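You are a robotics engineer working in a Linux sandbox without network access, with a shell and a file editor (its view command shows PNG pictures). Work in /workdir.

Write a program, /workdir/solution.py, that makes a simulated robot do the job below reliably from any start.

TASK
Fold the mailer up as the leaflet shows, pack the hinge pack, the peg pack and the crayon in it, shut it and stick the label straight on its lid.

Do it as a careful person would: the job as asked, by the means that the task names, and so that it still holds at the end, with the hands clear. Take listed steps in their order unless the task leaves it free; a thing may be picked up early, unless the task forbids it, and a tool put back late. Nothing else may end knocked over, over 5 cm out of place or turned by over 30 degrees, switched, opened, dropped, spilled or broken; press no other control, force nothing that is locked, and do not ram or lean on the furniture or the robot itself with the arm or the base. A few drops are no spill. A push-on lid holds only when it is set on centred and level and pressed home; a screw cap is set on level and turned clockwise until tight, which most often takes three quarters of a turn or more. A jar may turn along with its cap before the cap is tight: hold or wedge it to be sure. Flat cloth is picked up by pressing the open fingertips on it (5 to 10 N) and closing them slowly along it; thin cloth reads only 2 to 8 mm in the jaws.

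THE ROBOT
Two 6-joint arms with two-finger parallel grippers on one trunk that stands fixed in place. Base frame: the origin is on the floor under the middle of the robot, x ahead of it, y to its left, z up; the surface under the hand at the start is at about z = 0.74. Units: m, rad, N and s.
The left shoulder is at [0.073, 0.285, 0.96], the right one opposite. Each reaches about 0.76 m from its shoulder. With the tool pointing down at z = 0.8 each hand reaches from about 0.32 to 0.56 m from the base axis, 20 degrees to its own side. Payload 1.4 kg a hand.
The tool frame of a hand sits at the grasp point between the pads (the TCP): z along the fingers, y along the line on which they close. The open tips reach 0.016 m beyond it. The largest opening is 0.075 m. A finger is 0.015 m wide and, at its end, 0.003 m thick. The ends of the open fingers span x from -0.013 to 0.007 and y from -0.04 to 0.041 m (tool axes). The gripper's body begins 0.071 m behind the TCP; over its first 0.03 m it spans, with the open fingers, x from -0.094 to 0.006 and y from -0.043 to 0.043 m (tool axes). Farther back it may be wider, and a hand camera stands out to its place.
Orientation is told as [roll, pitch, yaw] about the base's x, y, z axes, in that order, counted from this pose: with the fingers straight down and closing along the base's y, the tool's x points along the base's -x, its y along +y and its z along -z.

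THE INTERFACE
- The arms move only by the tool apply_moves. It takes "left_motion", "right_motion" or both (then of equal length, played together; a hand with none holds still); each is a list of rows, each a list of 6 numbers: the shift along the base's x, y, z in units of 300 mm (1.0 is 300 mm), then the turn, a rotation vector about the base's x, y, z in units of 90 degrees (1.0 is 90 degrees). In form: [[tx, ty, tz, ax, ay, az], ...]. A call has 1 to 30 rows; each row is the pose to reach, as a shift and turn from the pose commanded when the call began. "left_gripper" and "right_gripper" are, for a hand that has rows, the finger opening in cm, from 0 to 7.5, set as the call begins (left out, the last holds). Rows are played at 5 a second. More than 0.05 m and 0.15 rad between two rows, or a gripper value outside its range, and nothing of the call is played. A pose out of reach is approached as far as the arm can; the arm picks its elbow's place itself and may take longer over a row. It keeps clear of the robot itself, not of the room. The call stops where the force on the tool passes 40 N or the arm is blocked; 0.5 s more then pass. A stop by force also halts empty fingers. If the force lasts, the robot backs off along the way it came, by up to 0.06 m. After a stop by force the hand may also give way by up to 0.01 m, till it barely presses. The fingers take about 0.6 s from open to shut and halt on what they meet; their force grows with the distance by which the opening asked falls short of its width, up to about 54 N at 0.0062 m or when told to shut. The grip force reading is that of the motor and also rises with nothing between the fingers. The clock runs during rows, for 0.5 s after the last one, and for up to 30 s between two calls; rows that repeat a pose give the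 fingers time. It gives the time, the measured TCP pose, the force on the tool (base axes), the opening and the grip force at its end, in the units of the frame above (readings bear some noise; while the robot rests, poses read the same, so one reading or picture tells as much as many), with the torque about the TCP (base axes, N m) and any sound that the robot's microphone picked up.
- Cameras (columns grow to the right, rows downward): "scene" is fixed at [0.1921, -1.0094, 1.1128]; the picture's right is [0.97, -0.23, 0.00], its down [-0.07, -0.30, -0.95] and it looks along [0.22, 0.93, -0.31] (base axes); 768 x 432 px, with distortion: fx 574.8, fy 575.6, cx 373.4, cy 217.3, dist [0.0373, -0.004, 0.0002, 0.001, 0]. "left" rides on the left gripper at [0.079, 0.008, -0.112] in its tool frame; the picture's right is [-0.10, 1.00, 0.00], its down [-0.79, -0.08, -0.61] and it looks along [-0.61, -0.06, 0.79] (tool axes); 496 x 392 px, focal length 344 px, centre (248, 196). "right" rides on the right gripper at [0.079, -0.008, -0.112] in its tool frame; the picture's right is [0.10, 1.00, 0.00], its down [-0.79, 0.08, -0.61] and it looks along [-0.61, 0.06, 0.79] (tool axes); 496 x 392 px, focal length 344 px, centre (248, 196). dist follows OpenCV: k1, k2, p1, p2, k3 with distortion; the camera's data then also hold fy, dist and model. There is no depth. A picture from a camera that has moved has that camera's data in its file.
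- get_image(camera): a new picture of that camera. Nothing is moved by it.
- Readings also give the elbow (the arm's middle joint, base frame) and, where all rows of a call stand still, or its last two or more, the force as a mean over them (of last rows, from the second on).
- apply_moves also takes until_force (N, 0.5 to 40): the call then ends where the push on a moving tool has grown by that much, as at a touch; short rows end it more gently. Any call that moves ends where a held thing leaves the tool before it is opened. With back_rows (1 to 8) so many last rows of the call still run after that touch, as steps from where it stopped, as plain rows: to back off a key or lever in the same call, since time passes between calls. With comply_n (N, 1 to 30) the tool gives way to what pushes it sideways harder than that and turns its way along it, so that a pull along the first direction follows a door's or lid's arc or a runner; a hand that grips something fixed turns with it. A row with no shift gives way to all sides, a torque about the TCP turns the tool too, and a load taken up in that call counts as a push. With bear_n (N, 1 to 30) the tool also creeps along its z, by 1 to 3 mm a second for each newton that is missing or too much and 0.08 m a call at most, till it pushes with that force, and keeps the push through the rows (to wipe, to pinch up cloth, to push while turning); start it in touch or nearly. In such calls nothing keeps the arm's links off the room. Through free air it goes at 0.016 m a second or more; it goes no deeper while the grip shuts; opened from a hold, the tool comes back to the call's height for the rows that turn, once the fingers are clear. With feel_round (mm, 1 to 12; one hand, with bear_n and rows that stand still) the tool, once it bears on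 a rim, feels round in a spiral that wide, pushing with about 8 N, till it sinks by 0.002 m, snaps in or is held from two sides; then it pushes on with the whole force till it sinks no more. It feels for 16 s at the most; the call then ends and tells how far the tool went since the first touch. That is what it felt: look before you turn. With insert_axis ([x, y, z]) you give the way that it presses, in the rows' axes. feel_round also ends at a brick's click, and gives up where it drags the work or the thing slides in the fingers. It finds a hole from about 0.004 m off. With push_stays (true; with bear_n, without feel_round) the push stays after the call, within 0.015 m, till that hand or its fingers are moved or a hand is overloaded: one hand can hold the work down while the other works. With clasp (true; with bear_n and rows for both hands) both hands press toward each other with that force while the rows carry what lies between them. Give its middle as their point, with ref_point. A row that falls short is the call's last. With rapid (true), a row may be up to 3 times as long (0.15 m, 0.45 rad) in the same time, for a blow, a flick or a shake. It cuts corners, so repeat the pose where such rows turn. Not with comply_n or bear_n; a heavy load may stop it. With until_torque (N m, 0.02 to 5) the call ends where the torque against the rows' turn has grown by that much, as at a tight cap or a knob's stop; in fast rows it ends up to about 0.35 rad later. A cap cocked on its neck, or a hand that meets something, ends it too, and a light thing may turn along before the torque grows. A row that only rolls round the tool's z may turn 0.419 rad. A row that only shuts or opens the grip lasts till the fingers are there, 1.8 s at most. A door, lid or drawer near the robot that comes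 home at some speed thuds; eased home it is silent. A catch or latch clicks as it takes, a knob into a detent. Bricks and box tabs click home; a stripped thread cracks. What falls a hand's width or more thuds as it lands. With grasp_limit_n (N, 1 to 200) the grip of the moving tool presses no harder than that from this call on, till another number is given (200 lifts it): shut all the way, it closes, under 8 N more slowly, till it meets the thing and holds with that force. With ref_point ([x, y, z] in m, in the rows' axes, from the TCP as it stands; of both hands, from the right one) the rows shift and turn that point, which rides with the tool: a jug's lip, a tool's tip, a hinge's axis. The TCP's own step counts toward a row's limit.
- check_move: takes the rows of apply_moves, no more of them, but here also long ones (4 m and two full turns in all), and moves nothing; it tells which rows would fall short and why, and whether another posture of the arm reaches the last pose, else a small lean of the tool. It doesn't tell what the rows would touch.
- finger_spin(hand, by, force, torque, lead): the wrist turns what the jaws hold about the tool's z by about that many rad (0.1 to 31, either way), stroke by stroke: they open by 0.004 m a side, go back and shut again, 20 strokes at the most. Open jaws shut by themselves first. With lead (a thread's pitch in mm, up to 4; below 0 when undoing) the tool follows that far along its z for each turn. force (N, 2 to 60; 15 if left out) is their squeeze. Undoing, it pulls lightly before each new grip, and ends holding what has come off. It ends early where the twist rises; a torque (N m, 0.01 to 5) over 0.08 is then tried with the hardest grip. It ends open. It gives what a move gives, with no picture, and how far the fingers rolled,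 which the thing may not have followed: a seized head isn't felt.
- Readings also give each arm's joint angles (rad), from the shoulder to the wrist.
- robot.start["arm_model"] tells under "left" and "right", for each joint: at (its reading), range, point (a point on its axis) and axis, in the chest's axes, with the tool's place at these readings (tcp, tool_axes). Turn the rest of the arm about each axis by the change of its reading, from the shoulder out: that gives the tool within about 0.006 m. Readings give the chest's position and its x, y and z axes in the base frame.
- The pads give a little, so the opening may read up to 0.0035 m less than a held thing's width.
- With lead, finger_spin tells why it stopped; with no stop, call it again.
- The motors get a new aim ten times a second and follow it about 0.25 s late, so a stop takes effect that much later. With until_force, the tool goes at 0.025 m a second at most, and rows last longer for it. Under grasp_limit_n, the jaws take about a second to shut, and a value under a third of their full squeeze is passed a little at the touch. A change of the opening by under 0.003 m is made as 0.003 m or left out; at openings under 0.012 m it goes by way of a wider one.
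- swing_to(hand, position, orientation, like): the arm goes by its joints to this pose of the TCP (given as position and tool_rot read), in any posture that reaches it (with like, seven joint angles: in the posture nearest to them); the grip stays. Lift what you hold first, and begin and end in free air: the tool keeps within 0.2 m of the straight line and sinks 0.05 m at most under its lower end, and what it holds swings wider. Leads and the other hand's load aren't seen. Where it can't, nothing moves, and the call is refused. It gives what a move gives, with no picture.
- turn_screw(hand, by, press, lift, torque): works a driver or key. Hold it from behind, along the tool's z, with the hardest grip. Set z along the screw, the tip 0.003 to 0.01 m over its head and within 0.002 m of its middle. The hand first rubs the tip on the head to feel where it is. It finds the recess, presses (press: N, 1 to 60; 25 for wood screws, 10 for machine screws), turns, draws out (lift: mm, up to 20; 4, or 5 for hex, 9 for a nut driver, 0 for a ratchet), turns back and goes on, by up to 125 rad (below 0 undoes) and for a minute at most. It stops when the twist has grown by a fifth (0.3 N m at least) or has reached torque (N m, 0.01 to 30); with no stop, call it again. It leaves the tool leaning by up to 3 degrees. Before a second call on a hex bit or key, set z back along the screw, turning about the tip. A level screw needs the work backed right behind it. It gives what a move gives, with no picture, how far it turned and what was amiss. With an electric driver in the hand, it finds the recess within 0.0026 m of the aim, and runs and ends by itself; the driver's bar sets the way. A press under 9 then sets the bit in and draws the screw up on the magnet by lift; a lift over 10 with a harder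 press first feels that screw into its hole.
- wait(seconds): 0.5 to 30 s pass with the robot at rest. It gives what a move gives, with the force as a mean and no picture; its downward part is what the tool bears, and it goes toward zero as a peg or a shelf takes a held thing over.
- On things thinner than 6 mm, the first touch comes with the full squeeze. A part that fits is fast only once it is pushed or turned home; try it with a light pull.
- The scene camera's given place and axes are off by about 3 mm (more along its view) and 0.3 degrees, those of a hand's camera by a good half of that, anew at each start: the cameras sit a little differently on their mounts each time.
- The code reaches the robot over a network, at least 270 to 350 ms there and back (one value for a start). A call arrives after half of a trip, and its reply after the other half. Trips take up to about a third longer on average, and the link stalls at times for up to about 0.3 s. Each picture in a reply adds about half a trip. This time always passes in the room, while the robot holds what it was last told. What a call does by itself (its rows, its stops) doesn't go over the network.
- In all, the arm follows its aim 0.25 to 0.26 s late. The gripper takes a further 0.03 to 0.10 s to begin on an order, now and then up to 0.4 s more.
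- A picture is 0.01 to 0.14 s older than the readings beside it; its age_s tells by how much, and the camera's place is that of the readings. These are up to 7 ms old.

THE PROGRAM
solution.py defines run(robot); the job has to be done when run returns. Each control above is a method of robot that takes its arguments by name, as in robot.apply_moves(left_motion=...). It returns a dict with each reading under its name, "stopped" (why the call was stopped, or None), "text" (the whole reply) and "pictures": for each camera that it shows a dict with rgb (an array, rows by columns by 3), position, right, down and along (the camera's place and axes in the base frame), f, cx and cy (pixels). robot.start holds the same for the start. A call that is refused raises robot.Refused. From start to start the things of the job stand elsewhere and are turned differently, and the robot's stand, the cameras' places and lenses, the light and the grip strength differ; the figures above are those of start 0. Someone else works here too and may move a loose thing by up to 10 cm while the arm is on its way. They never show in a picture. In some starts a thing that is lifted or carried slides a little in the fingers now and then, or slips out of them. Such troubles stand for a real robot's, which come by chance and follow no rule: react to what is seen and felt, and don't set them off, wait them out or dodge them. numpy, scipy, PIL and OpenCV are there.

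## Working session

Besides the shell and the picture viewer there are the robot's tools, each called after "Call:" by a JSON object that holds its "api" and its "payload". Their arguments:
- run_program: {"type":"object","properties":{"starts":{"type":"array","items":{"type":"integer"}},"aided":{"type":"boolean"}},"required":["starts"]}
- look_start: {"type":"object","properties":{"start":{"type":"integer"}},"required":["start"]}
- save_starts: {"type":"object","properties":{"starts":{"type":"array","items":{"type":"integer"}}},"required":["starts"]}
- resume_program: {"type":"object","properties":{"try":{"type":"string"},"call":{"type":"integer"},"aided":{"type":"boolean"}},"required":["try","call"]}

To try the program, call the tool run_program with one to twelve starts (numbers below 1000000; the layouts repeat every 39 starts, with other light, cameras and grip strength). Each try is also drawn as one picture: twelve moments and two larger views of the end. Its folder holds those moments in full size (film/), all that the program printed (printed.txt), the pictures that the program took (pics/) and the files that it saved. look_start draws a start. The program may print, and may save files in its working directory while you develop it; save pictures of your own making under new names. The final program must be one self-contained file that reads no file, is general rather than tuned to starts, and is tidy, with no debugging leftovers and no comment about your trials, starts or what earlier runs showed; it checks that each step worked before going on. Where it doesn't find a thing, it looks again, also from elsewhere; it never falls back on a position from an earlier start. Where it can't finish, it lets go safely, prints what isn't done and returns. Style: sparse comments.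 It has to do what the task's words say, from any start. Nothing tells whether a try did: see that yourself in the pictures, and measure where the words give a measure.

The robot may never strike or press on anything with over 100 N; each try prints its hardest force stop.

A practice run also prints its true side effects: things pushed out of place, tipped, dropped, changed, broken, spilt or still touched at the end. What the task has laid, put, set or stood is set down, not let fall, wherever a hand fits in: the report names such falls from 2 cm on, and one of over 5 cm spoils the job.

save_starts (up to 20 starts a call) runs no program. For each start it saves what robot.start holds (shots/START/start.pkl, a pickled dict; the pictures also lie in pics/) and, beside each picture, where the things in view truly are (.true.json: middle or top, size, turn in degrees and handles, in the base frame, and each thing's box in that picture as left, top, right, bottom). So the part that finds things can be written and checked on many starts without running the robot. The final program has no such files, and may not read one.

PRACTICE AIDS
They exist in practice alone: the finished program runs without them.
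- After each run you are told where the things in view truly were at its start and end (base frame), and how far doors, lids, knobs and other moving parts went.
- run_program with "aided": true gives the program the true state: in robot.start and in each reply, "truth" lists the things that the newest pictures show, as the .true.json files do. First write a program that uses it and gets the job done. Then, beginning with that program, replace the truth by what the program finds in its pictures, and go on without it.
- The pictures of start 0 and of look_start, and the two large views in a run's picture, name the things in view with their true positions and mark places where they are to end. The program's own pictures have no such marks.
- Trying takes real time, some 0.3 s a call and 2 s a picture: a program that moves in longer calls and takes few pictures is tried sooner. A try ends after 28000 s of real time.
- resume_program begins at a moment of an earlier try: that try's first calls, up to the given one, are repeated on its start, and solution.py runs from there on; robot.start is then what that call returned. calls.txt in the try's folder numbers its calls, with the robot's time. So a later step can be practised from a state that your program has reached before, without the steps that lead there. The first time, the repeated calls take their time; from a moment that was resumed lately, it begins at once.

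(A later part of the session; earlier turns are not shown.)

```bash
cd /workdir && cat src/f_fold.py
```

```text
UPRIGHT = 86.


class Folding(Dragging):
    def lookout(self, side, place=(195, -70, 170)):
        """The way to where a hand waits and watches the box."""
        S = self.stance(side, (.1, -.05, 1), (.55, -1, 0))
        return self.way(side, S(*place), 110)

    def look(self, *sides, sway=12, guesses=({},)):
        """Finds the mailer anew, by these hands' cameras (else both) and the fixed one, and takes the best of the
        guesses at its fold angles."""
        sides, shapes = sides or tuple(HAND), [{**self.angles, **guess} for guess in guesses]
        for place, least in (((195, -70, 170), .75), ((215, -50, 215), .5)):
            self.go('look', {HAND[s]: 0 for s in sides}, rest=2, **{HAND[s]: self.lookout(s, place) for s in sides})
            self.views = [self.view(HAND[s]) for s in sides] + [self.view('scene')]
            for view in self.views:
                view.mask_robot(self.card[view.camera])
            for reach in (sway, 110):
                fits = [([self.wireframe.place(self.views, self.spot, angles, reach)], angles) for angles in shapes]
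                fit = max(fits, key=lambda fit: self.wireframe.scores(self.views, *fit, .7)[0])
                self.score = self.wireframe.scores(self.views, *fit, .7, mean=True)[0]
                if self.score > least:
                    (self.spot,), self.angles = fit
                    self.note_box()
                    return
        raise Trouble('the mailer was lost from sight')

    def note_box(self):
        """Once its walls are rolled, the box is a block to keep clear of, and so is its open lid."""
        if self.angles.get(('outer', -1), 0) > 85:
            self.blocks['box'] = self.spot, vec(200, 112, 62)
            self.blocks['lid'] = self.spot + self.R @ EY * 77, vec(275, 50, 275 * (self.angles.get('lid', 0) < 45))

    def measure(self, name, low, high):
        self.angles[name] = self.wireframe.angle(self.views, self.spot, self.angles, name, low, high)
        return self.angles[name]

    def thumb(self, ways, length, toward, angle, force):
        """Starts a flat flap: one tip holds the card down behind the crease, the other pad presses on the flap's
        edge, and the hand rolls over the first. A way is (side, point on the crease, direction of the flap, slant)."""
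        opening = min(75, length + 20)

        def seat_of(way):
            return way[1] - way[2] * (opening - length) / 2 + CARD * EZ

        def rolled(way, a, width=opening):
            side, _, out, slant = way
            return self.stance(side, unit(EZ + slant * toward) * cos(a) - out * sin(a), toward, -out * width / 2)

        way = max(ways, key=lambda w: min(self.ease(w[0], [rolled(w, a)(*seat_of(w), -force * EZ) for a in (0, angle)] +
                                                    [rolled(w, angle)(*seat_of(w) + 15 * EZ), rolled(w, 0)(*seat_of(w) + 80 * EZ)], opening), 5))
        self.rig.robot.log('   way', way)
        seat, out = seat_of(way), way[2]
        if seat[0] < 0:
            self.aside(-way[0])

        def at(*a):
            return rolled(way, *a)

        level, stride, S = -1., 2.5, at(-1)
        self.run(S, [S(*seat + 80 * EZ)], 'over', grip=opening, grasp_limit_n=200)
        self.run(S, [S(*seat + 10 * EZ), S(*seat)], 'land', step=20)
        change = 0
        for _ in range(8):
            S = at(level)
            self.run(S, S(*seat, -force * EZ, 20 * out), 'level', step=10, rest=1)
            centre = S.arm.torque @ np.cross(S.axes @ out, EZ) / -S.arm.force[2]
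            self.rig.robot.log('   level', level, centre)
            if 2 < centre < 30 or hasattr(self, 'dry'):
                break
            if change * (16 - centre) < 0:
                stride /= 2
            change = np.clip((16 - centre) / 14, -stride, stride)
            level += change
        self.run(S, S.arm.aim, 'squeeze', grip=length + .5, grasp_limit_n=.4 * force)
        width = S.arm.width
        path = [at(level + 2 * k, width)(*seat, -force * EZ, 20 * (1 - k) * out) for k in np.linspace(0, 1, 15)]
        path += [at(level + a, width)(*seat, -(force + 2) * EZ) for a in np.linspace(4, angle, 8)]
        self.run(S, path[:15], 'creep')
        self.run(S, path[15:], 'roll', spin=3, rest=4)
        S = at(level + angle, width)
        self.run(S, [S(*seat + EZ), S(*seat + 15 * EZ), at(0)(*seat + 45 * EZ + 10 * out)], 'off', grip=opening,
                 grasp_limit_n=200, step=20)

    def hold_base(self, side, x, y, camera, lean, force=27, pitches=(0, -.15, -.3)):
        def at(pitch):
            return self.stance(side, (lean, pitch, 1), camera)

        S = at(self.easiest(side, pitches, lambda c: [at(c)(x, y, 100), at(c)(x, y, CARD, -force * EZ)]))
        self.run(S, [self.rise(S.hand, 110), S(x + 30, min(y, 10), 125), S(x, min(y, 10), 80)], 'over', grip=0)
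        self.run(S, [S(x, y, 12), S(x, y, 2), S(x, y, CARD, -force * EZ)], 'hold', step=20)
        S.arm.anchor, S.arm.bearing = S(x, y, CARD), force
        return S

    def against(self, steps, tag, grip=None, **options):
        """One hand goes through (stance, place, force) steps while the other, which holds the box, pushes back."""
        hand = steps[0][0].hand
        other = HANDS[hand == 'left']
        arm, back = self.rig.arm[other], []
        for S, place, force in steps:
            push = -S.axes @ force
            if arm.width > 1:
                back.append(arm.loaded(*arm.anchor, push - 3 * EZ, S.origin + S.axes @ place))
            else:
                back.append(arm.loaded(*arm.anchor, vec(*push[:2], -arm.bearing), arm.tip))
        own = [S(*place, force) for S, place, force in steps]
        return self.go(tag, None if grip is None else {hand: grip}, **{hand: own, other: back}, **options)

    def flip(self, side, start, crease, out, length, toward, lean, opening, angle, moment, slants, dwell=0):
        """Gets a pad under the edge of a flap that stands at `start`, and pushes the flap over to `angle`."""
        def slanted(slant, a):
            return self.stance(side, unit(EZ + slant * toward) * cos(a) + out * sin(a), toward, out * opening / 2)

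        slant = self.easiest(side, slants, lambda c: [slanted(c, lean)(*crease + (length + 10) * out),
                                                      slanted(c, 12)(*crease - 40 * out + 50 * EZ)], opening)

        def point(u, z):
            return crease + u * out + z * EZ

        def pushing(a, moment):
            normal, r = EZ * cos(a) - out * sin(a), length - (10 if start < 35 else 17)
            S = slanted(slant, np.interp(a, (75, 130), (lean, 12)))
            return S, point(r * cos(a), 1 + r * sin(a)) - 1.5 * normal, normal * moment / r * np.interp(a, (110, 140), (.75, 1))

        S, force = slanted(slant, lean), moment / length
        if start < 35:
            first, steps = point(length + 10, 1), [(S, point(length + 8, 1.5), 0 * EZ), (S, point(length - 4, 1.5), -out * (force + 2))]
        else:
            first = point(length * cos(start) + 14, (length - 24) * sin(start))
            steps = [(S, point((length - 24) * cos(a), (length - 24) * sin(a)), -out * force * share) for a, share in ((start, 0), (start + 12, .6))]
        steps += [(S, point(length * cos(a) - 3, length * sin(a) - 11.5), -out * (force + 1.5) + EZ * force * cos(a) / 2)
                  for a in (25, 40, 55) if start < 35 or a > start + 15]
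        steps += [pushing(a, moment) for a in np.linspace(max(75, start + 25), angle, 6)]
        self.run(S, [S(*first[:2], 100), S(*first + 50 * EZ)], 'over', grip=opening)
        self.run(S, [S(*first + 9 * EZ), S(*first)], 'land', step=20, rest=1)
        self.against(steps, 'fold', step=9, rest=3)
        S = pushing(angle, moment)[0]
        for more in (1.25, 1.5):
            lever = S.where() - crease
            self.rig.robot.log('   reached', lever, np.degrees(np.arctan2(lever[2], lever @ out)))
            if np.degrees(np.arctan2(lever[2], lever @ out)) > angle - 16 or hasattr(self, 'dry'):
                break
            self.against([pushing(angle, moment * more)], 'more', step=6, rest=2)
        if dwell:
            self.rig.wait(dwell)
        self.against([(S, point(*place), 0 * EZ) for place in ((-15, length), (12, length + 18), (16, length + 38))], 'off', step=20)

    def front_ear(self, side):
        """Takes a standing ear between the pads and turns it in about its crease."""
        up, start = vec(0, -cos(self.angles['front']), sin(self.angles['front'])), self.angles['front ear', side]

        def at(a, height=27, roll=None):
            S = self.stance(side, up, -(turn(up, a if roll is None else roll) @ EX))
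            return S(*vec(EAR_X, -BASE_Y, 1.5) + turn(up, a) @ EX * 30 + height * up)

        first = self.easiest(side, (5, 12, 20, 28), lambda c: [at(start, 27, c), at(start, 90, c)])
        S = self.stance(side, up)
        self.run(S, [self.rise(S.hand, 100), at(start, 90, first)], 'over', grip=44)
        self.run(S, at(start, 27, first), 'down', step=25)
        self.run(S, at(first), 'pinch', grip=0, grasp_limit_n=20, step=5)
        self.run(S, [at(a) for a in np.linspace(first, 152, 18)[1:]], 'turn', rest=10)
        self.run(S, [at(a) for a in np.linspace(152, 100, 8)[1:]], 'back')
        self.run(S, [at(92), at(92), at(88, 90)], 'off', grip=24, grasp_limit_n=200, step=20)

    def swing_back(self, hold):
        """The left hand swings the back wall up by its ear, as far as it can. Once the wall is upright it
        keeps hold of it, if asked to."""
        def at(a, pitch, force=None, rise=0):
            S = self.stance(-1, (0, -sin(pitch), cos(pitch)))
            return S(EAR_X + 1, BASE_Y + 26 * cos(a) - 23 * sin(a), 26 * sin(a) + 23 * cos(a) + rise, force)

        S, wall = self.stance(-1, (0, 0, 1)), self.angles.get('back', 0)
        first = self.easiest(-1, range(int(max(-16, wall - 46)), 30, 3), lambda c: [at(wall, c), at(wall, c, rise=42)], 32, 3)
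        top = self.easiest(-1, np.minimum(wall - first + vec(51, 46, 40, 33), UPRIGHT), lambda c: [at(c, first + c - wall)], 0, 4)
        self.run(S, [self.rise(S.hand, 95), at(wall, first, rise=42)], 'over', grip=32, grasp_limit_n=200)
        self.run(S, at(wall, first), 'down', step=20)
        self.run(S, at(wall, first), 'pinch', grip=0)
        path = [at(a, first + a - wall, vec(0, -2, -4 * sin(a))) for a in np.linspace(wall, top, 8)[1:]]
        hold = bool(hold and top > UPRIGHT - 4)
        self.run(S, path, 'raise', step=9, rest=2 if hold else 14)
        if hold:
            S.arm.anchor, self.angles['back'] = at(top, first + top - wall), top
            self.run(S, self.tilted(-1, 0, -10 * EZ), 'press', step=9, rest=2)
            return True
        rest = self.angles['back'] = max(wall, .55 * (top - 11.5))
        self.run(S, [at(a, first + a - wall) for a in np.linspace(top, rest + 4, 4)[1:]], 'ease', step=9)
        self.run(S, [S.arm.aim] * 2 + [at(rest, first + rest - wall, rise=42)], 'off', grip=32)
        return False

    def tilted(self, side, degrees, force):
        """The holding hand's pose that tips the box up about its edge on that hand's side."""
        arm = self.rig.arm[HAND[side]]
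        (p, R), Q = arm.anchor, turn(self.R @ EY, side * degrees)
        pivot = self.t + self.R @ vec(side * BASE_X, 0, 0)
        p = pivot + Q @ (p - pivot)
        return arm.loaded(p, Q @ R, force, p if degrees else (p + self.t) / 2)

    def rolling(self, side, lean, opening=0):
        """The stance for the inner finger at a side wall."""
        return self.stance(side, (np.tan(np.radians(lean)), -.55, 1), jaw=(-opening / 2 - 1e-3, 0, 0))

    def scoop(self, side, y=-12):
        """Gets the fingers under a flat side wall, stands it up and bends its flap over. False if the other hand,
        which tips the box for that, loses its hold."""
        def at(*a):
            return self.rolling(side, *a)

        def on_flap(a, reach, lean, moment=190):
            along, normal = vec(-sin(a), 0, cos(a)), vec(-cos(a), 0, -sin(a))
            hinge = vec(BASE_X, y, 59.6) + 6.7 * vec(-sin(min(a, 90)), 0, cos(min(a, 90)))
            return at(lean, 46)(*hinge + reach * along - 1.5 * normal, normal * moment / (reach + 5) + along)

        S, other = at(35), HAND[-side]
        holder, first = self.rig.arm[other], at(self.easiest(side, (35, 25, 15), lambda c: [at(c)(240, y, 12)], 0, 9))
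        held = holder.tip
        self.go('over', grip={S.hand: 0}, **{S.hand: [first(240, y, 70), first(240, y, 12)], other: self.tilted(-side, 9, -11 * EZ)}, step=25)
        if holder.width < 1 or np.linalg.norm(holder.tip - held) > 16:
            self.go('back', **{S.hand: first(240, y, 90), other: holder.anchor}, step=20)
            return False
        self.run(S, [first(225, y, 11), S(200, y, 9, (-3, 0, 0))], 'under', step=10, rest=1)
        path = [S(x, y, z, (-3.5, 0, 1)) for x, z in ((196, 22), (184, 46))]
        self.go('lower', **{S.hand: path, other: self.tilted(-side, 0, 3 * S.axes @ EX - 11 * EZ)}, step=8)
        self.run(S, [at(lean)(x, y, z, f) for lean, x, z, f in (
            (32, 160, 74, (-3, 0, 0)), (28, 133, 92, (-2.5, 0, -.5)), (24, 103, 98, (-3, 0, -1)),
            (20, 82, 98, (-4, 0, -2)))], 'up', step=9)
        self.spot = self.spot + (holder.tip - held) * vec(1, 1, 0)
        self.run(S, on_flap(45, 22, 15, 140), 'open', grip=46, step=6)
        self.run(S, [on_flap(a, 20, 10) for a in (70, 90, 105)], 'over', step=7)
        return True

    def straddle(self, side, y=-12):
        """Comes down astride a side wall that has sprung back, and stands it up."""
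        def at(a, rise=0, force=None):
            return self.rolling(side, 6, 50)(BASE_X + 52 * cos(a) - 46, y, 48 * sin(a) + rise, force)

        S, wall = self.rolling(side, 6), self.angles['outer', side]
        self.run(S, at(wall - 8, 75), 'over', grip=50)
        self.run(S, [at(wall - 8, 40), at(wall - 5, 0, (-1, 0, -5))] +
                 [at(a, 0, (-4, 0, -4)) for a in np.linspace(wall, 90, 3)], 'astride', step=8)

    def roll(self, side, y=-12):
        """Closes the jaws round the standing side wall and its flap, and slides the flap's tabs to their slots."""
        def at(*a):
            return self.rolling(side, *a)

        S, other = at(0), HAND[-side]
        self.run(S, [at(4, 42)(66, y, 42, (0, 0, -5)), at(0, 42)(62, y, 20, (0, 0, -3))], 'down', grip=42, step=6, rest=1)
        for opening, z in ((30, 22), (21, 25), (13, 27)):
            self.run(S, at(-3, opening)(101 - opening, y, z), 'close', grip=opening, step=2)
        pull = self.tilted(-side, 0, -11 * EZ - 5 * S.axes @ EX)
        self.run(S, at(-3, 13)(89, y, 17), 'deep', step=6)
        self.go('flush', grip={S.hand: 0}, **{S.hand: at(-3, 10)(90, y, 17, (8, 0, -2)), other: pull}, step=10)
        self.run(S, [at(-3, 17)(90, y, z, (8, 0, -7)) for z in (17, 8)], 'slide', grip=17, step=6, rest=1)
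        self.go('ease', **{S.hand: at(0, 17)(89, y, 14), other: self.tilted(-side, 0, -11 * EZ)}, step=14)
        self.run(S, [S(95, y, 14), S(95, y, 78)], 'off', grip=17, step=20)

    def seat(self, side, y):
        """Presses the rolled wall down, so that its tabs click into their slots."""
        S = self.stance(side, (0, -.45, 1))
        self.run(S, S(93, y, 74), 'shut', grip=0, rest=2)
        self.run(S, S(93, y, 60), 'land', step=7, rest=1)
        for force in (10, 17):
            self.run(S, S(93, y, 61, -force * EZ), 'seat', step=9, rest=2)
        self.run(S, self.lift_off(S, 20), 'off', step=15)

    def hold_wall(self, side, y=-10):
        S = self.stance(side, (0, -.55, 1))
        self.run(S, [self.rise(S.hand, 90), S(95, y, 80)], 'over', grip=28, grasp_limit_n=200)
        self.run(S, S(95, y, 28), 'down', step=20, rest=1)
        self.run(S, S.arm.aim, 'pinch', grip=0, grasp_limit_n=25)
        S.arm.anchor = S.arm.p + (S.arm.aim[0] - S.arm.p) * EZ, S.R

    def let_go(self, side):
        hand = HAND[side]
        p, R = self.rig.arm[hand].anchor
        self.go('unload', **{hand: (p, R)}, step=15)
        self.go('off', grip={hand: 26}, grasp_limit_n=200, **{hand: [(p, R)] * 3 + [(p - 65 * R[:, 2], R)]})

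    def back_ears(self):
        for side in HAND:
            name = 'back ear', side
            for attempt in range(8):
                if self.angles.get(name, 0) < 20:
                    self.thumb([(s, vec(s * side * EAR_X, 78, 0), s * side * EX, slant) for slant in (.1, .25, .4, .55, .7)
                                for s in (side, -side)], EAR, -EY, 34, 20 + 3 * (attempt % 3))
                    self.angles[name] = 13
                    self.look()
                holder = self.hold_base(-side, 22, 10, -EY, .5)
                self.flip(side, self.angles[name], vec(EAR_X, 78, 0), EX, EAR, -EY, 22, 40, 160, 90, (.15, .3, .45, .6))
                self.run(holder, self.lift_off(holder), 'off')
                self.look(guesses=[{name: a} for a in (86, 50, 10)])
                if self.measure(name, 0, 130) > 70:
                    break
            else:
                raise Trouble('a back ear would not fold')

    def raise_back(self, hold):
        """Raises the back wall upright with the left hand staying on it, or so far that the lid cannot tip the mailer."""
        for attempt in range(4):
            holder, wall = self.hold_base(1, 10, -2, EX, .8, 24), self.angles.get('back', 0)
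            for _ in range(5):
                held = self.swing_back(hold)
                if held or not hold and self.angles['back'] > 38:
                    break
            self.run(holder, self.lift_off(holder), 'off')
            self.look(*[1] * held, guesses=[{}, {'back': wall}])
            angle = self.measure('back', 0, 105)
            if held and angle > 70:
                return self.trim_back()
            if held:
                self.let_go(-1)
                self.look(guesses=[{'back': a} for a in (0, 20, 35, 50)])
                self.measure('back', 0, 105)
            elif not hold and angle > 35 - 2 * attempt:
                return
        raise Trouble('the back wall would not rise')

    def trim_back(self):
        """The side flaps only pass between the back ears and the lid's wings if the back wall is not quite upright."""
        arm = self.rig.arm['left']
        for _ in range(3):
            miss = UPRIGHT - self.angles['back']
            if abs(miss) < 1.6:
                return
            (p, R), Q, hinge = arm.anchor, turn(self.R @ EX, miss), self.t + self.R @ vec(0, BASE_Y, CARD / 2)
            arm.anchor, self.angles['back'] = (hinge + Q @ (p - hinge), Q @ R), UPRIGHT
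            self.go('trim', left=self.tilted(-1, 0, -10 * EZ), step=6, rest=2)
            self.look(1)
            self.measure('back', 70, 100)

    def front_wall(self):
        for attempt in range(7):
            if self.angles.get('front', 0) < 20:
                self.thumb([(s, vec(45, -BASE_Y, 0), -EY, slant) for slant in (.1, .25, .4, .55) for s in (1, -1)], WALL, EX, 32, 28)
                self.angles['front'] = 12
                self.look()
            holder = self.hold_base(-1, 34, 30, -EY, .17, pitches=(-.2, -.3))
            self.flip(1, self.angles['front'], vec(55, -BASE_Y, 0), -EY, WALL, EX, 14, 50, 151, 330, (.5, .6), 15)
            self.run(holder, self.lift_off(holder), 'off')
            # Folded far, the wall presses its ears on the side walls, and they bend back.
            self.look(guesses=[{'front': a, **{('front ear', side): min(0, 3 * (83 - a)) for side in HAND}}
                               for a in (10, 45, 66, 73, 79, 83, 86, 89, 93)], sway=16)
            rough = self.angles['front']
            if self.measure('front', *((rough - 3, rough + 3) if rough > 70 else (0, 70))) > 80.5 - attempt:
                return
        raise Trouble('the front wall would not fold')

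    def front_ears(self):
        for side in HAND:
            name = 'front ear', side
            self.measure(name, -40, 10)
            for _ in range(3):
                holder = self.hold_base(-side, 130, 0, -EY, .3, 22)
                self.front_ear(side)
                self.run(holder, self.lift_off(holder), 'off')
                self.look(guesses=[{name: 84}, {}])
                if self.measure(name, -40, 120) > 65:
                    break
            else:
                raise Trouble('a front ear would not fold')

    def hold_anew(self, side):
        """The left hand holds the box by its back wall, the right by its rolled side wall."""
        self.let_go(side)
        if side > 0:
            self.look(sway=25)
            return self.hold_wall(1)
        self.look(sway=25, guesses=[{'back': a} for a in (40, 55, 70)])
        self.measure('back', 0, 105)
        if self.angles.get(('outer', 1), 0) < 25:
            self.bring(False, lambda: self.look(sway=25))
        self.raise_back(True)

    def side_wall(self, side):
        """Rolls a side wall over its ears, while the other hand holds the box."""
        def shape(*angles):
            return dict(zip([(part, side) for part in ('outer', 'top', 'inner')], angles))

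        clicks = self.rig.clicks
        for _ in range(6):
            if self.angles.get(('outer', side), 0) > 25:
                self.straddle(side)
            elif not self.scoop(side):
                self.hold_anew(-side)
                continue
            self.roll(side)
            for y in (-8, -28, 16):
                self.seat(side, y)
                if self.rig.clicks - clicks != 1:
                    break
            self.rig.robot.log('   clicks', self.rig.clicks - clicks)
            rolled = {**shape(90, 93, 87), 'front': 88, ('front ear', side): 90, ('back ear', side): 90}
            self.look(side, guesses=[rolled] + [shape(52, 32, 72), shape(48, 50, 30), shape(45, 5, 5), shape(0, 0, 0)] * (self.rig.clicks - clicks < 2))
            if self.rig.clicks - clicks > 1:
                return
            self.measure(('outer', side), 0, 92)
            if self.rig.arm[HAND[-side]].width < 1 or side > 0 and abs(self.measure('back', 30, 100) - UPRIGHT) > 7:
                self.hold_anew(-side)
            elif side > 0:
                self.trim_back()
        raise Trouble('a side wall would not lock')

    def side_walls(self):
        self.side_wall(1)
        self.hold_wall(1)
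        self.let_go(-1)
        self.look(-1)
        self.side_wall(-1)
        arm, goal = self.rig.arm['right'], vec(max(400, self.spot[0] - 12), 0, -90)
        Q = placed(goal)[0] @ self.R.T
        self.go('unload', right=arm.anchor, step=15, rest=1)
        arm.anchor, self.spot = (placed(goal)[1] + Q @ (arm.anchor[0] - self.t), Q @ arm.anchor[1]), goal
        self.go('centre', right=arm.anchor, left=self.lookout(-1), step=10, rest=1)
        self.let_go(1)
        self.look()
```

```bash
cd /workdir && cat src/i_label.py; cat dev.py; cat exp.py; cat sm lg
```

```text
LID_TOP, LID_MIDDLE, BITE = 59.5, -1., 12
FREE_LENGTH = LABEL[0] - BITE + 2.5


class Labelling(Shutting):
    """A way to hold the label is (the pads' lean from upright, the hand's turn between them, the camera's side)."""

    @staticmethod
    def pinching(tip, out, way, gap=0):
        """The pose with the tips at `tip`, for a hand that comes from the side `out`."""
        lean, swing, camera = way
        across, up = np.cross(EZ, out), out * sin(lean) + EZ * cos(lean)
        normal, axis = np.cross(up, across), up * cos(swing) + across * sin(swing)
        R = tool_axes(axis, camera * np.cross(axis, normal))
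        return tip + normal * gap - R @ TIP, R

    def peeling(self, way):
        """Poses before the label's free end, at it, and pulled away from the feeder."""
        R, t = placed(self.blocks['label'][0])
        out = -R @ EX
        end = t + FEEDER[2] * EZ + out * LABEL[0] / 2
        return [self.pinching(end + out * u + EZ * z, out, way) for u, z in ((35, 50), (16, 2), (-BITE, 0), (35, 82))]

    def laying(self, spot, way, slope, rise=0, gap=0):
        """The pose in which the label, at this slope, has its far end in place on the lid."""
        R, t = placed(spot)
        tip = vec(0, LID_MIDDLE + LABEL[0] / 2 - FREE_LENGTH * cos(slope), LID_TOP + FREE_LENGTH * sin(slope) + rise)
        return self.pinching(t + R @ tip, -R @ EY, way, gap)

    def label_ways(self, spot):
        """(ease, way to peel, way to lay) with the box at this spot."""
        def easiest(leans, hold, poses):
            return max([(min(self.ease(1, poses((a, *hold)), 20, ['label', 'box']), 7) - abs(a - 55) / 20, (a, *hold)) for a in leans])

        found = []
        for hold in [(swing, camera) for swing in (0, -15, 15, -30, 30, 45) for camera in (-1, 1)]:
            take = easiest((55, 65, 45, 36, 28), hold, self.peeling)
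            put = easiest((55, 45), hold, lambda way: [self.laying(spot, way, a) for a in (7, 97 - way[0])])
            found.append((min(take[0], put[0]) - abs(hold[0]) / 100, take[1], put[1]))
        return max(found)

    def turn_box(self, degrees):
        """Turns the shut box by pushing on the right end of its front wall."""
        pivot = vec(-43, 0, 0)
        track = [pivot + turn(EZ, a) @ vec(126, -58, 46) for a in np.linspace(0, degrees, 4)]
        start, end = vec(83, -78, 46), track[-1] - 15 * EY

        def poses(choice):
            S = self.stance(1, *choice)
            return [S(*start + 50 * EZ), S(*start)] + [S(*p, 2 * EY) for p in track] + [S(*end), S(*end + 60 * EZ)]

        path = poses(self.easiest(1, list(product([(.2, -.25, 1), (.3, -.1, 1)], [EX, -EY])), poses, enough=6))
        self.travel(1, path[0], 'over', grip={'right': 0})
        self.go('turn', right=path[1:-2], step=8, rest=2)
        self.go('off', right=path[-2:], step=20)
        self.spot = np.r_[(self.t + self.R @ (pivot - turn(EZ, degrees) @ pivot))[:2], self.spot[2] + degrees]
        self.look(sway=25)

    def fingers_in(self, view):
        """The pixels that the fingers may cover."""
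        mask = np.zeros(view.light.shape, np.uint8)
        for arm, s in product(self.rig.arm.values(), (-1, 1)):
            points = np.array([(x, s * (arm.width / 2 + y), z) for x, z, thick in FINGER for y in (0, thick)]) @ arm.R.T + arm.p
            if ((points - view.place) @ view.axes[:, 2]).min() > 10:
                cv2.fillConvexPoly(mask, cv2.convexHull(view.pixels(points).clip(-2e3, 2e3).astype(np.int32)), 1)
        return cv2.dilate(mask, np.ones((11, 11)))

    def see_label(self, camera, pose, sway=6):
        view = self.view(camera)
        return fit_label(view, self.card[camera], pose, self.fingers_in(view), sway)

    def sight_label(self):
        """Looks closely at the label on its feeder. False if it is not there."""
        R, t = placed(self.blocks['label'][0])
        toward = unit((self.rig.arm['right'].points[0] - t) * vec(1, 1, 0))

        def watching(back, z, lean):
            R = tool_axes(EZ + lean * toward, toward)
            return t + toward * back + z * EZ - R @ TIP, R

        choices = [(back, z, lean) for back in (50, 80, 110) for z in (150, 175) for lean in (0, .15, .3, .5)]
        self.travel(1, watching(*self.easiest(1, choices, lambda c: [watching(*c)], 75, 5)), 'over', grip={'right': 75}, rest=2)
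        found = min(find_label(self.view('right'), self.card['right'], FEEDER[2]), key=lambda s: s[0], default=[9])
        if found[0] < 2:
            self.blocks['label'] = found[1], LABEL + FEEDER * EZ
        return found[0] < 2

    def peel(self):
        """Pinches the label's free end and pulls it off the feeder. Returns the way to lay it."""
        arm = self.rig.arm['right']
        for _ in range(4):
            if not self.sight_label():
                self.find_feeder([])
                self.sight_label()
            _, way, put = self.label_ways(self.spot)
            self.rig.robot.log('   way', _, way, put)
            before, near, pinch, away = self.peeling(way)
            R, t = placed(self.blocks['label'][0])
            self.go('near', {'right': 17 / sin(way[0])}, right=self.way(1, before, 125) + [near], grasp_limit_n=200, rest=2)
            seen = self.see_label('right', (t + FEEDER[2] * EZ, R))
            if seen is None:
                self.go('back', right=before)
                continue
            shift = seen[0] - t - FEEDER[2] * EZ - (seen[1] - R) @ EX * LABEL[0] / 2
            self.rig.robot.log('   shift', shift)
            if abs(shift).max() > 5:
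                self.go('near', right=(near[0] + shift, near[1]), step=10, rest=1)
            self.go('in', right=(pinch[0] + shift + arm.aim[0] - arm.p, pinch[1]), step=10, rest=1)
            if np.linalg.norm(arm.aim[0] - arm.p) > 16:
                self.go('back', right=[near, before], step=15)
                continue
            self.go('pinch', {'right': 0}, rest=2)
            self.go('pull', right=(away[0] + shift, away[1]), step=6, rest=1)
            if not any(self.see_label(camera, seen) for camera in ('right', 'scene')):
                return put
        raise Trouble('the label could not be peeled off its feeder')

    def watch_lid(self):
        """Has the left hand's camera look down on the lid. Returns the stance in which that hand then presses."""
        def watching(camera, pitch):
            return self.stance(-1, (.7, pitch, 1), camera)(*vec(-12, 10, 108) + 108 * unit((.7, pitch, 1)))

        def pressing(camera):
            return self.stance(-1, (.3, -.1, 1), camera)

        choices = [((-1, -back, 0), pitch) for back in (.4, .7, 1.1, 1.6) for pitch in (.1, 0, -.15)]
        choice = self.easiest(-1, choices, lambda c: [watching(*c), pressing(c[0])(0, 28, 110)], 0, 5)
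        self.go('watch', {'left': 0}, left=self.way(-1, watching(*choice), 150), rest=2)
        view = self.view('left')
        view.mask_robot(self.card['left'])
        self.spot = self.wireframe.place([view], self.spot, self.angles, 7)
        return pressing(choice[0])

    def aim_label(self, way):
        """Brings the label over the lid and sees how it hangs in the fingers. Returns what lays it true."""
        arm, slope = self.rig.arm['right'], 97 - way[0]
        far = self.t + self.R @ vec(0, LID_MIDDLE + LABEL[0] / 2, LID_TOP)
        axes = self.R @ turn(EZ, 90) @ turn(EY, slope)
        p0, R0 = self.laying(self.spot, way, slope)
        planned = end = R0.T @ (far - p0)
        twist, lag = np.eye(3), np.zeros(3)

        def at(a, rise=0, gap=0):
            p, R = self.laying(self.spot, way, a, rise, gap)
            return p + R @ (planned - twist @ end) + lag + self.R @ EY * (slope - a) / 25, R @ twist

        self.go('carry', right=self.way(1, at(slope, 15), 140), rest=2)
        for _ in range(4):
            seen = self.see_label('left', (far + 15 * EZ - axes @ EX * LABEL[0] / 2, axes), 12)
            if seen is None:
                break
            tip = seen[0] + seen[1] @ EX * LABEL[0] / 2
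            self.rig.robot.log('   AIM', self.R.T @ (tip - far), np.degrees(logm(axes.T @ seen[1])))
            if np.linalg.norm((tip - far)[:2]) < 1.5 and abs(seen[1][:, 1] @ self.R @ EY) < sin(1.2) and tip[2] - far[2] < 16:
                break
            end, lag = arm.R.T @ (tip - arm.p), (arm.aim[0] - arm.p) * vec(1, 1, 0)
            twist = expm(np.cross(arm.R.T @ seen[1][:, 1], R0.T @ axes[:, 1]))
            self.go('aim', right=at(slope, 12), step=6, rest=2)
        return at

    def lay(self, way):
        """Rolls the label down on the lid from its far end, and has the left hand hold it while the right lets go."""
        S, at = self.watch_lid(), self.aim_label(way)
        self.go('arc', right=[at(97 - way[0], -1)] + [at(a) for a in np.linspace(97 - way[0], 7, 6)[1:]], step=3.5, rest=1)
        self.run(S, [S(0, 28, 110), S(0, 28, 75), S(0, 28, 62), S(0, 28, 59, -7 * EZ)], 'press', step=15, rest=2)
        p, R = at(7, gap=5)
        self.go('open', {'right': 10}, right=(p, R), rest=2)
        self.go('away', right=[(p + self.R @ step, R) for step in ((0, -30, 4), (0, -45, 40))], step=6)
        self.go('off', left=self.lift_off(S, 50) + [S(90, 28, 120)], right=(p + self.R @ vec(120, -45, 60), R))

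    def smooth(self):
        """Presses the label on, from its far end to its near one."""
        S = self.stance(-1, (0, -.25, 1))
        dabs = [[S(0, y, 70), S(0, y, 61)] + [S(0, y, 59, -7 * EZ)] * 2 + [S(0, y, 61), S(0, y, 72)] for y in (40, 21, 2, -17, -36)]
        for _ in range(3):
            if self.travel(-1, S(0, 40, 85), 'over', grip={'left': 34}) and all(self.run(S, dab, 'dab', step=12) for dab in dabs):
                return
            self.aside(-1)
        raise Trouble('the label could not be pressed on')

    def label(self):
        for _ in range(3):
            turned = next((a for a in (0, 10, 20, 30) if self.label_ways(self.spot + a * EZ)[0] > 4), 0)
            if not turned:
                break
            self.turn_box(turned + 3)
        self.lay(self.peel())
        self.smooth()
        self.watch_lid()
        seen = self.see_label('left', (self.t + self.R @ vec(0, LID_MIDDLE, LID_TOP), self.R @ turn(EZ, 90)), 9)
        self.aside(-1)
        if seen is None:
            raise Trouble('the label is not seen on the lid')
        off, yaw = np.hypot(*(self.R.T @ (seen[0] - self.t))[:2]), np.degrees(np.arcsin(abs(seen[1][:, 0] @ self.R @ EX)))
        print(f'The label lies {off:.0f} mm from the middle of the lid, turned by {yaw:.0f} degrees.')
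        if off > 12 or yaw > 6:
            raise Trouble('the label is not straight on the lid')
# development hooks: exec'd after the src parts
import os, pickle, time, glob
np.set_printoptions(precision=1, suppress=True, linewidth=220)
SHORT = {'front wall':'front','back wall':'back','lid':'lid','tuck flap':'tuck','outer wall':'outer','wall top':'top','inner wall':'inner','lid wing':'wing','front ear':'front ear','back ear':'back ear'}
def tname(n):
    w = n.split()[1:]
    if w[0] in HANDS: return (SHORT[' '.join(w[1:])], -1 if w[0]=='left' else 1)
    return SHORT[' '.join(w)]
def abbr(k): return k[0].upper() if isinstance(k,str) else ''.join(w[0] for w in k[0].split())+'LR'[k[1]>0]
class Spy:
    """wraps the robot: logs, keeps truth"""
    def __init__(s, robot, n=0):
        s.r=robot; s.start=robot.start; s.Refused=robot.Refused; s.n=n; s.T={}; s.seen=[]; s.tag=''; s.job=None; s.stage=None
        s.f=open('log.txt','a'); s.rec=open('rec.pkl','ab'); s.note(robot.start); s.t0=time.time()
    def log(s,*a): print(*a,file=s.f,flush=True)
    def note(s,r):
        t=r.get('truth') or []
        if isinstance(t,dict): t=t['things']
        s.seen=[x['name'] for x in t]
        for x in t: s.T[x['name']]=x
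    def angles(s): return {tname(n):x['now'] for n,x in s.T.items() if n.startswith('mailer') and 'now' in x}
    def box(s):
        m=s.T['mailer']; return turn(EZ,m['yaw']),vec(m['centre'][0]*1e3,m['centre'][1]*1e3,740)
    def state(s):
        if 'mailer' not in s.T: return ''
        m=s.T['mailer']
        if s.angles().get('lid',0)>85: return ''
        return ('' if 'mailer' in s.seen else '?')+f"M{m['centre'][0]*1e3:.0f},{m['centre'][1]*1e3:.0f},{m['yaw']:.0f}"+(f"t{m['tilt']}" if m.get('tilt') else '')+' '+' '.join(abbr(tname(n))+('' if n in s.seen else '?')+f"={x['now']:.0f}" for n,x in s.T.items() if n.startswith('mailer') and 'now' in x and abs(x['now'])>1.9 and not('ear' in n and 83<x['now']<93) and not(s.angles().get(('outer',-1),0)>88 and s.angles().get(('top',-1),0)>80 and re.search('outer|top|inner',n)))
    def __getattr__(s,name):
        f=getattr(s.r,name)
        def call(**k):
            r=f(**k); s.n+=1; s.note(r); j=s.job
            d=dict(n=s.n,name=name,tag=s.tag,T=dict(s.T),seen=s.seen,r={x:y for x,y in r.items() if x not in('pictures','text','truth')})
            if j is not None: d['aim']={h:a.aim for h,a in j.rig.arm.items()}; d['box']=(j.R,j.t)
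            if name=='get_image':
                pickle.dump(dict(d,pic=r['pictures'][k['camera']],last={x:y for x,y in j.rig.reply.items() if x not in('pictures','text','truth')}),open(f"p{s.n:03d}_{k['camera']}.pkl",'wb'))
                s.log(s.n,'img',k['camera'],s.state())
            else:
                out=[]
                for h in HANDS:
                    if h+'_motion' not in k or j is None: continue
                    R=Rotation.from_euler('xyz',r[h+'_tool_rot']).as_matrix()@TOOL_DOWN; p=np.array(r[h+'_position'])*1e3
                    p,R=j.rig.arm[h].true((p,R),np.array(r[h+'_joint angles'])[JOINTS]); a=j.rig.arm[h].aim; I=lambda v:','.join(f'{x:.0f}' for x in v)
                    out.append(f"{h[0].upper()}({I(j.R.T@(p+R@TIP-j.t))}) d({I(j.R.T@(p+R@TIP-a[0]-a[1]@TIP))}) F({I(j.R.T@r[h+'_force'])}) g{r[h+'_gripper_width']*1e3:.0f}")
                extra=[f'{x}: {r[x]}'[:160] for x in r if x not in KNOWN and not x.startswith('stopped') and 'allow' not in x and 'mean' not in x]
                st=re.sub(r'stopped in row (\d+) \((.)\w+ hand\): (the )?',r'STOP\1\2 ',r['stopped'] or '')[:48]
                if name!='swing_to': s.log(s.n,s.tag,f"t{r['t']:.0f}",*out,st,*[e.replace(' hand out of reach, approached as far as the arm can',' OUT OF REACH')[:30] for e in extra],s.state())
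                pickle.dump(d,s.rec); s.rec.flush()
            s.tag=''
            return r
        return call
KNOWN={'stopped','stops so far','text','t','chest position','chest axes','pictures','truth','arm_model'}|{h+'_'+x for h in HANDS for x in('position','tool_rot','force','wrist_torque','gripper_width','grasp_force','joint angles','elbow')}
def save(job,name):
    spy=job.rig.robot; rig=job.rig
    d={k:v for k,v in job.__dict__.items() if k not in('rig','blank','wireframe','calibration','views')}; d['errors_']=job.calibration.errors
    pickle.dump(dict(job=d,arms={h:a.__dict__ for h,a in rig.arm.items()},n=spy.n,T=spy.T,start={k:v for k,v in spy.start.items() if k in('arm_model','chest position')}),open(f'ck_{name}.pkl','wb'))
    spy.log(f'== {name} at call {spy.n}, real {time.time()-spy.t0:.0f}s')
def which(robot):
    if robot.start['t']<1: return ()
    q=np.r_[robot.start['left_joint angles'],robot.start['right_joint angles']][[0,1,3,4,5,6,7,8,10,11,12,13]]; found=[]
    for f in sorted(glob.glob('/workdir/runs/*/ck_*.pkl'))[::-1][:400]:
        c=pickle.load(open(f,'rb'))
        if 'q' in c['arms']['left']: found.append((abs(np.r_[c['arms']['left']['q'],c['arms']['right']['q']]-q).max(),f.split('/')[-2],f.split('ck_')[1][:-4]))
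    print(min(found)); return min(found)[1:]
def begin(robot,cls,run=None,name=None,n=None):
    if run is None:
        spy=Spy(robot); job=cls(spy); spy.job=job; return job
    c=pickle.load(open(f'/workdir/runs/{run}/ck_{name}.pkl','rb'))
    spy=Spy(robot,c['n']); spy.stage=name; spy.log('resumed',run,name); spy.start=dict(robot.start,**c['start']); spy.T=dict(c['T'],**spy.T)
    job=cls(spy); spy.job=job; job.__dict__.update(c['job']); job.calibration.errors=job.errors_; job.calibration.adopt(job.errors_)
    for h,a in job.rig.arm.items():
        a.__dict__.update(c['arms'][h])
        if 'sent' not in c['arms'][h]: a.sent=a.aim
    if n: spy.n=n; job.rig.read(robot.start); [job.rig.halt(h) for h in HANDS]
    return job
def known_errors(j,start):
    for h,e in pickle.load(open(f'/workdir/v/errors_{start}.pkl','rb')).items():
        a=j.rig.arm[h]; a.offset,a.sag,a.stand,a.mount=e; a.aim=a.true(a.sent,a.q)
    j.rig.read(j.rig.reply)

# ---- hand geometry, for the dry run and the viewer
def thick(z): return np.interp(z,[-71,-65,-5,16],[27,27,6,3])
def boxpts(x0,x1,y0,y1,z0,z1): return np.array([(x,y,z) for x in(x0,x1) for y in(y0,y1) for z in(z0,z1)],float)
def hand_parts(w):
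    parts={}
    for sg in(-1,1):
        for nm,idx in (('tip',[0,1,2,-1]),('fin',None)):
            F=np.array([(7,16),(-3,16),(-13,3),(-21,-5),(7,-5)],float) if nm=='tip' else np.array([(7,-5),(-21,-5),(-40,-24),(-60,-40),(-60,-71),(6,-71)],float)
            parts[nm+'-+'[sg>0]]=np.array([(x,sg*min(w/2+t,43),z) for x,z in F for t in(0,thick(z))])
    parts['body']=boxpts(-94,6,-43,43,-101,-60)
    parts['motor']=boxpts(-72,-15,-29,29,-190,-90); parts['wrist']=boxpts(-125,-60,-29,29,-200,-140)
    parts['boom']=boxpts(-15,80,-6,6,-128,-116); parts['cam']=boxpts(74,104,-20,20,-136,-106)
    return parts
def hull_dist(A,B):
    from scipy.optimize import nnls
    M=(A[:,None]-B[None]).reshape(-1,3); W=1e4
    x,_=nnls(np.vstack([M.T,np.full(len(M),W)]),np.r_[0,0,0,W],maxiter=2000); return np.linalg.norm(M.T@x)
def panel_pts(angles,R,t):
    return {k:(np.c_[np.array(PANELS[k][3],float),np.full(len(PANELS[k][3]),1.5)]@Q.T+u)@R.T+t for k,(Q,u) in fold(angles).items()}
def world_parts(p,R,w): return {k:v@R.T+p for k,v in hand_parts(w).items()}
def near(A,B,lim):
    ca,cb=A.mean(0),B.mean(0)
    if np.linalg.norm(ca-cb)>np.linalg.norm(A-ca,axis=1).max()+np.linalg.norm(B-cb,axis=1).max()+lim: return 99
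    return hull_dist(A,B)
PLATFORM=boxpts(-200,163,-450,450,770,858)
def clearance(hands,angles,R,t,lim=8):
    H={h:world_parts(*x) for h,x in hands.items()}; P=panel_pts(angles,R,t); out={}
    for h in H:
        for k,A in H[h].items():
            if A[:,2].min()-740<lim and k[:3] not in('tip',): out[f'{h[0]}.{k}/table']=A[:,2].min()-740
            d=near(A,PLATFORM,20)
            if d<20: out[f'{h[0]}.{k}/platform']=d
            for n,B in P.items():
                if k[:3] in('tip','fin') and B[:,2].max()<745: continue
                d=near(A,B,lim)-1.5
                if d<lim: out[f'{h[0]}.{k}/{abbr(n)}']=d
    if len(H)==2:
        for k,A in H['left'].items():
            for k2,B in H['right'].items():
                d=near(A,B,20)
                if d<20: out[f'l.{k}/r.{k2}']=d
    return out
def draw(hands,angles,R,t,views=((0,0),(90,0),(0,90)),size=300,scale=.55,title=''):
    from scipy.spatial import ConvexHull
    faces=[(v,(110,160,205) if isinstance(k,str) else (130,190,225)) for k,v in panel_pts(angles,R,t).items()]
    for h,x in hands.items():
        for k,A in world_parts(*x).items():
            c=ConvexHull(A,qhull_options='QJ')
            for sx,e in zip(c.simplices,c.equations): faces.append((A[sx],tuple(int(v*(.65+.35*abs(e[:3]@unit([.3,.5,.8])))) for v in((220,110,110) if h=='left' else (110,190,110)))))
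    ims=[]
    for az,el in views:
        Q=R@turn(EZ,az); fwd=Q@vec(0,cos(el),-sin(el)); right=Q@EX; up=np.cross(right,fwd)
        im=np.full((size,size,3),255,np.uint8); c0=t+R@vec(0,20,0 if el>60 else 110)
        for v,col in sorted(faces,key=lambda f:-(f[0]@fwd).mean()+(1e4*-1 if f[0][:,2].max()<744 and el>0 else 0)):
            uv=np.round((np.c_[(v-c0)@right,-(v-c0)@up]*scale+size/2)*8).astype(np.int32)
            cv2.fillPoly(im,[uv],col,cv2.LINE_AA,3)
            if len(v)>3: cv2.polylines(im,[uv],True,(0,0,90),1,cv2.LINE_AA,3)
        ims.append(im)
    im=np.hstack(ims); cv2.putText(im,title,(3,12),0,.45,(0,0,0),1); return im
class Fake:
    class Refused(Exception): pass
    def __init__(s,start,c=(345,0,-90)):
        S=pickle.load(open(f'/workdir/shots/{start}/start.pkl','rb')); s.start=S; s.t=0
        s.arm={h:Arm(S['arm_model'][h],vec(0,0,960)) for h in HANDS}
        s.pose={h:(np.array(S[h+'_position'])*1e3,Rotation.from_euler('xyz',S[h+'_tool_rot']).as_matrix()@TOOL_DOWN) for h in HANDS}
        s.w={h:75. for h in HANDS}; s.R=turn(EZ,c[2]); s.c=vec(c[0],c[1],740); s.angles={}; s.tag=''; s.ims=[]; s.n=0; s.check=True; s.Tt={}
    def log(s,*a):
        if 'level' not in a[0]: print(*a)
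    def box(s): return s.R,s.c
    def state(s): return ""
    def hands(s): return {h:(*s.pose[h],s.w[h]) for h in HANDS}
    def reply(s):
        r=dict(s.start,t=s.t); del r['arm_model']
        for h in HANDS:
            p,R=s.pose[h]; r[h+'_position']=p/1e3; r[h+'_tool_rot']=Rotation.from_matrix(R@TOOL_DOWN).as_euler('xyz'); r[h+'_gripper_width']=s.w[h]/1e3; r[h+'_force']=[0,0,28]
        return r
    def apply_moves(s,**k):
        p0=dict(s.pose); worst={}; marg={}; s.n+=1
        for h in HANDS: s.w[h]=k.get(h+'_gripper',s.w[h]/10)*10
        N=len(k.get('left_motion') or k['right_motion'])
        for i in range(N):
            for h in HANDS:
                if h+'_motion' not in k: continue
                row=np.array(k[h+'_motion'][i]); s.pose[h]=(p0[h][0]+row[:3]*300,expm(row[3:]*np.pi/2)@p0[h][1])
                marg[h]=min(marg.get(h,9),s.arm[h].inverse(*s.pose[h])[1])
            if s.check:
                for x,d in clearance(s.hands(),s.angles,s.R,s.c).items(): worst[x]=min(worst.get(x,99),d)
        s.t+=N*.2+.85
        print(s.n,s.tag,f't{s.t:.0f}',' '.join(f'{h[0]}:{np.degrees(m):.0f}' for h,m in marg.items()),' '.join(f'{x}={d:.0f}' for x,d in worst.items())); s.tag=''
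        return s.reply()
    def wait(s,seconds): s.t+=seconds; return s.reply()
    def get_image(s,camera): return dict(pictures={camera:None})
    def snap(s,title='',**k): s.ims.append(draw(s.hands(),s.angles,s.R,s.c,title=title,**k))
def sheet(ims,out,cols=2):
    ims=list(ims)
    while len(ims)%cols: ims.append(np.full_like(ims[0],255))
    cv2.imwrite(out,np.vstack([np.hstack(ims[i:i+cols]) for i in range(0,len(ims),cols)]))

class Watch:
    """dev mixin: compares what the program believes with the truth; CHEAT lets the truth win"""
    def off(s): return getattr(s,'offset',np.zeros(3))
    def true_spot(s):
        m=s.rig.robot.T['mailer']; return vec(m['centre'][0]*1e3,m['centre'][1]*1e3,m['yaw'])+s.off()
    def aided(s): return 'mailer' in s.rig.robot.T
    def find_blank(s,views,moved=True):
        ok=super().find_blank(views,moved)
        if s.aided(): s.offset=s.off()+wrap(s.spot-s.true_spot()); s.rig.robot.log('   BLANK',s.spot,'offset',s.offset)
        return ok
    def sight(s,name,views,within=None):
        ok=super().sight(name,views,within)
        if within and not ok: s.rig.robot.log('   UNSEEN',name)
        pass; T=s.rig.robot.T.get(name)
        if ok and T:
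            e=s.blocks[name][0]-s.off()*(1,1,0)-(*np.array(T['centre'][:2])*1e3,T['yaw']); e[2]=wrap(e[2],180)
            if len(views)==1 or within or abs(e).max()>6: s.rig.robot.log('   SIGHT',name,e,s.blocks[name][1])
        return ok
    def look(s,*a,**k):
        before=s.spot.copy(),dict(s.angles); r=super().look(*a,**k); spy=s.rig.robot
        if s.aided():
            e=s.spot-s.true_spot(); e[2]=wrap(e[2]); spy.log('   LOOK err',e,'moved',s.spot-before[0],f'score {s.score:.2f}','!!!'*bool(abs(e).max()>3.5))
            pickle.dump(dict(n=spy.n,views=[(v.camera,v.place,v.axes) for v in s.views],before=before,truth=(s.true_spot(),spy.angles()),card=s.card),open(f'look_{spy.n:03d}.pkl','wb'))
            if CHEAT and abs(e).max()>5: s.spot=s.spot-e
        return r
    def measure(s,name,*a,**k):
        v=super().measure(name,*a,**k); spy=s.rig.robot
        if s.aided():
            t=spy.angles().get(name,0); spy.log('   MEASURE',abbr(name),f'{v:.0f} true {t:.0f}','!!!'*bool(abs(v-t)>6))
            if CHEAT and abs(v-t)>3: v=s.angles[name]=t
        else: spy.log('   MEASURE',abbr(name),f'{v:.0f}')
        return v
    def report(s):
        spy=s.rig.robot
        if not s.aided(): return
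        R,t=spy.box(); out=[]
        for n in list(SIZES)+['label']:
            T=spy.T[n]; out.append(f"{n[:5]}({','.join(f'{v:.0f}' for v in R.T@(np.array(T['centre'])*1e3-t))}) y{wrap(T['yaw']-spy.T['mailer']['yaw'],180):.0f} t{T['tilt']}")
        spy.log('   CHECK',*out)
CHEAT=False
CHEAT=False
STOP=None
class Exp(Watch,Labelling): pass
def script(j):
    j.survey(); save(j,'survey')
    for n in SIZES:
        if j.grasp(n,[PACKING_LEAN],False,[])[0]<3 and j.grasp(n,(0,15,-15,29,42),False,[])[0]<5:
            j.put_aside(n,j.covered([j.spot],OUTLINES)); j.search(n); print(n,j.blocks[n][0],j.grasp(n,[PACKING_LEAN],False,[])[0])
#!/bin/bash
# sm RUN: one-screen summary of each try
for d in /workdir/runs/$1*; do echo "## ${d##*/}: strokes $(grep -c stroke $d/log.txt) stops $(grep -c STOP $d/log.txt) reach $(grep -c 'OUT OF' $d/log.txt)"; grep -E '^==|MEASURE|!!!|TROUBLE|Error|clicks|CHECK' $d/log.txt | sed -E 's/== (\w+) at call ([0-9]+).*/[\1 \2]/; s/ +MEASURE //; s/ true /\//; s/ +/ /g' | tr '\n' ';' | cut -c1-${2:-700}; echo; done
#!/bin/bash
# lg run [from line] [cols]; hides the walls that are locked
for d in /workdir/runs/$1*; do echo $d; tail -n +${2:-1} $d/log.txt | sed -E 's/stopped in row [0-9]+ \([a-z]+ hand\): the held thing left the tool; the commanded pose is now the( measured one)?/LEFT/g' | if [ -z "$ALL" ]; then sed -E 's/ (t|i|o|fe|be)[LR]\??=(8[5-9]|9[0-5])//g'; else cat; fi | cut -c1-${3:-220}; done
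```

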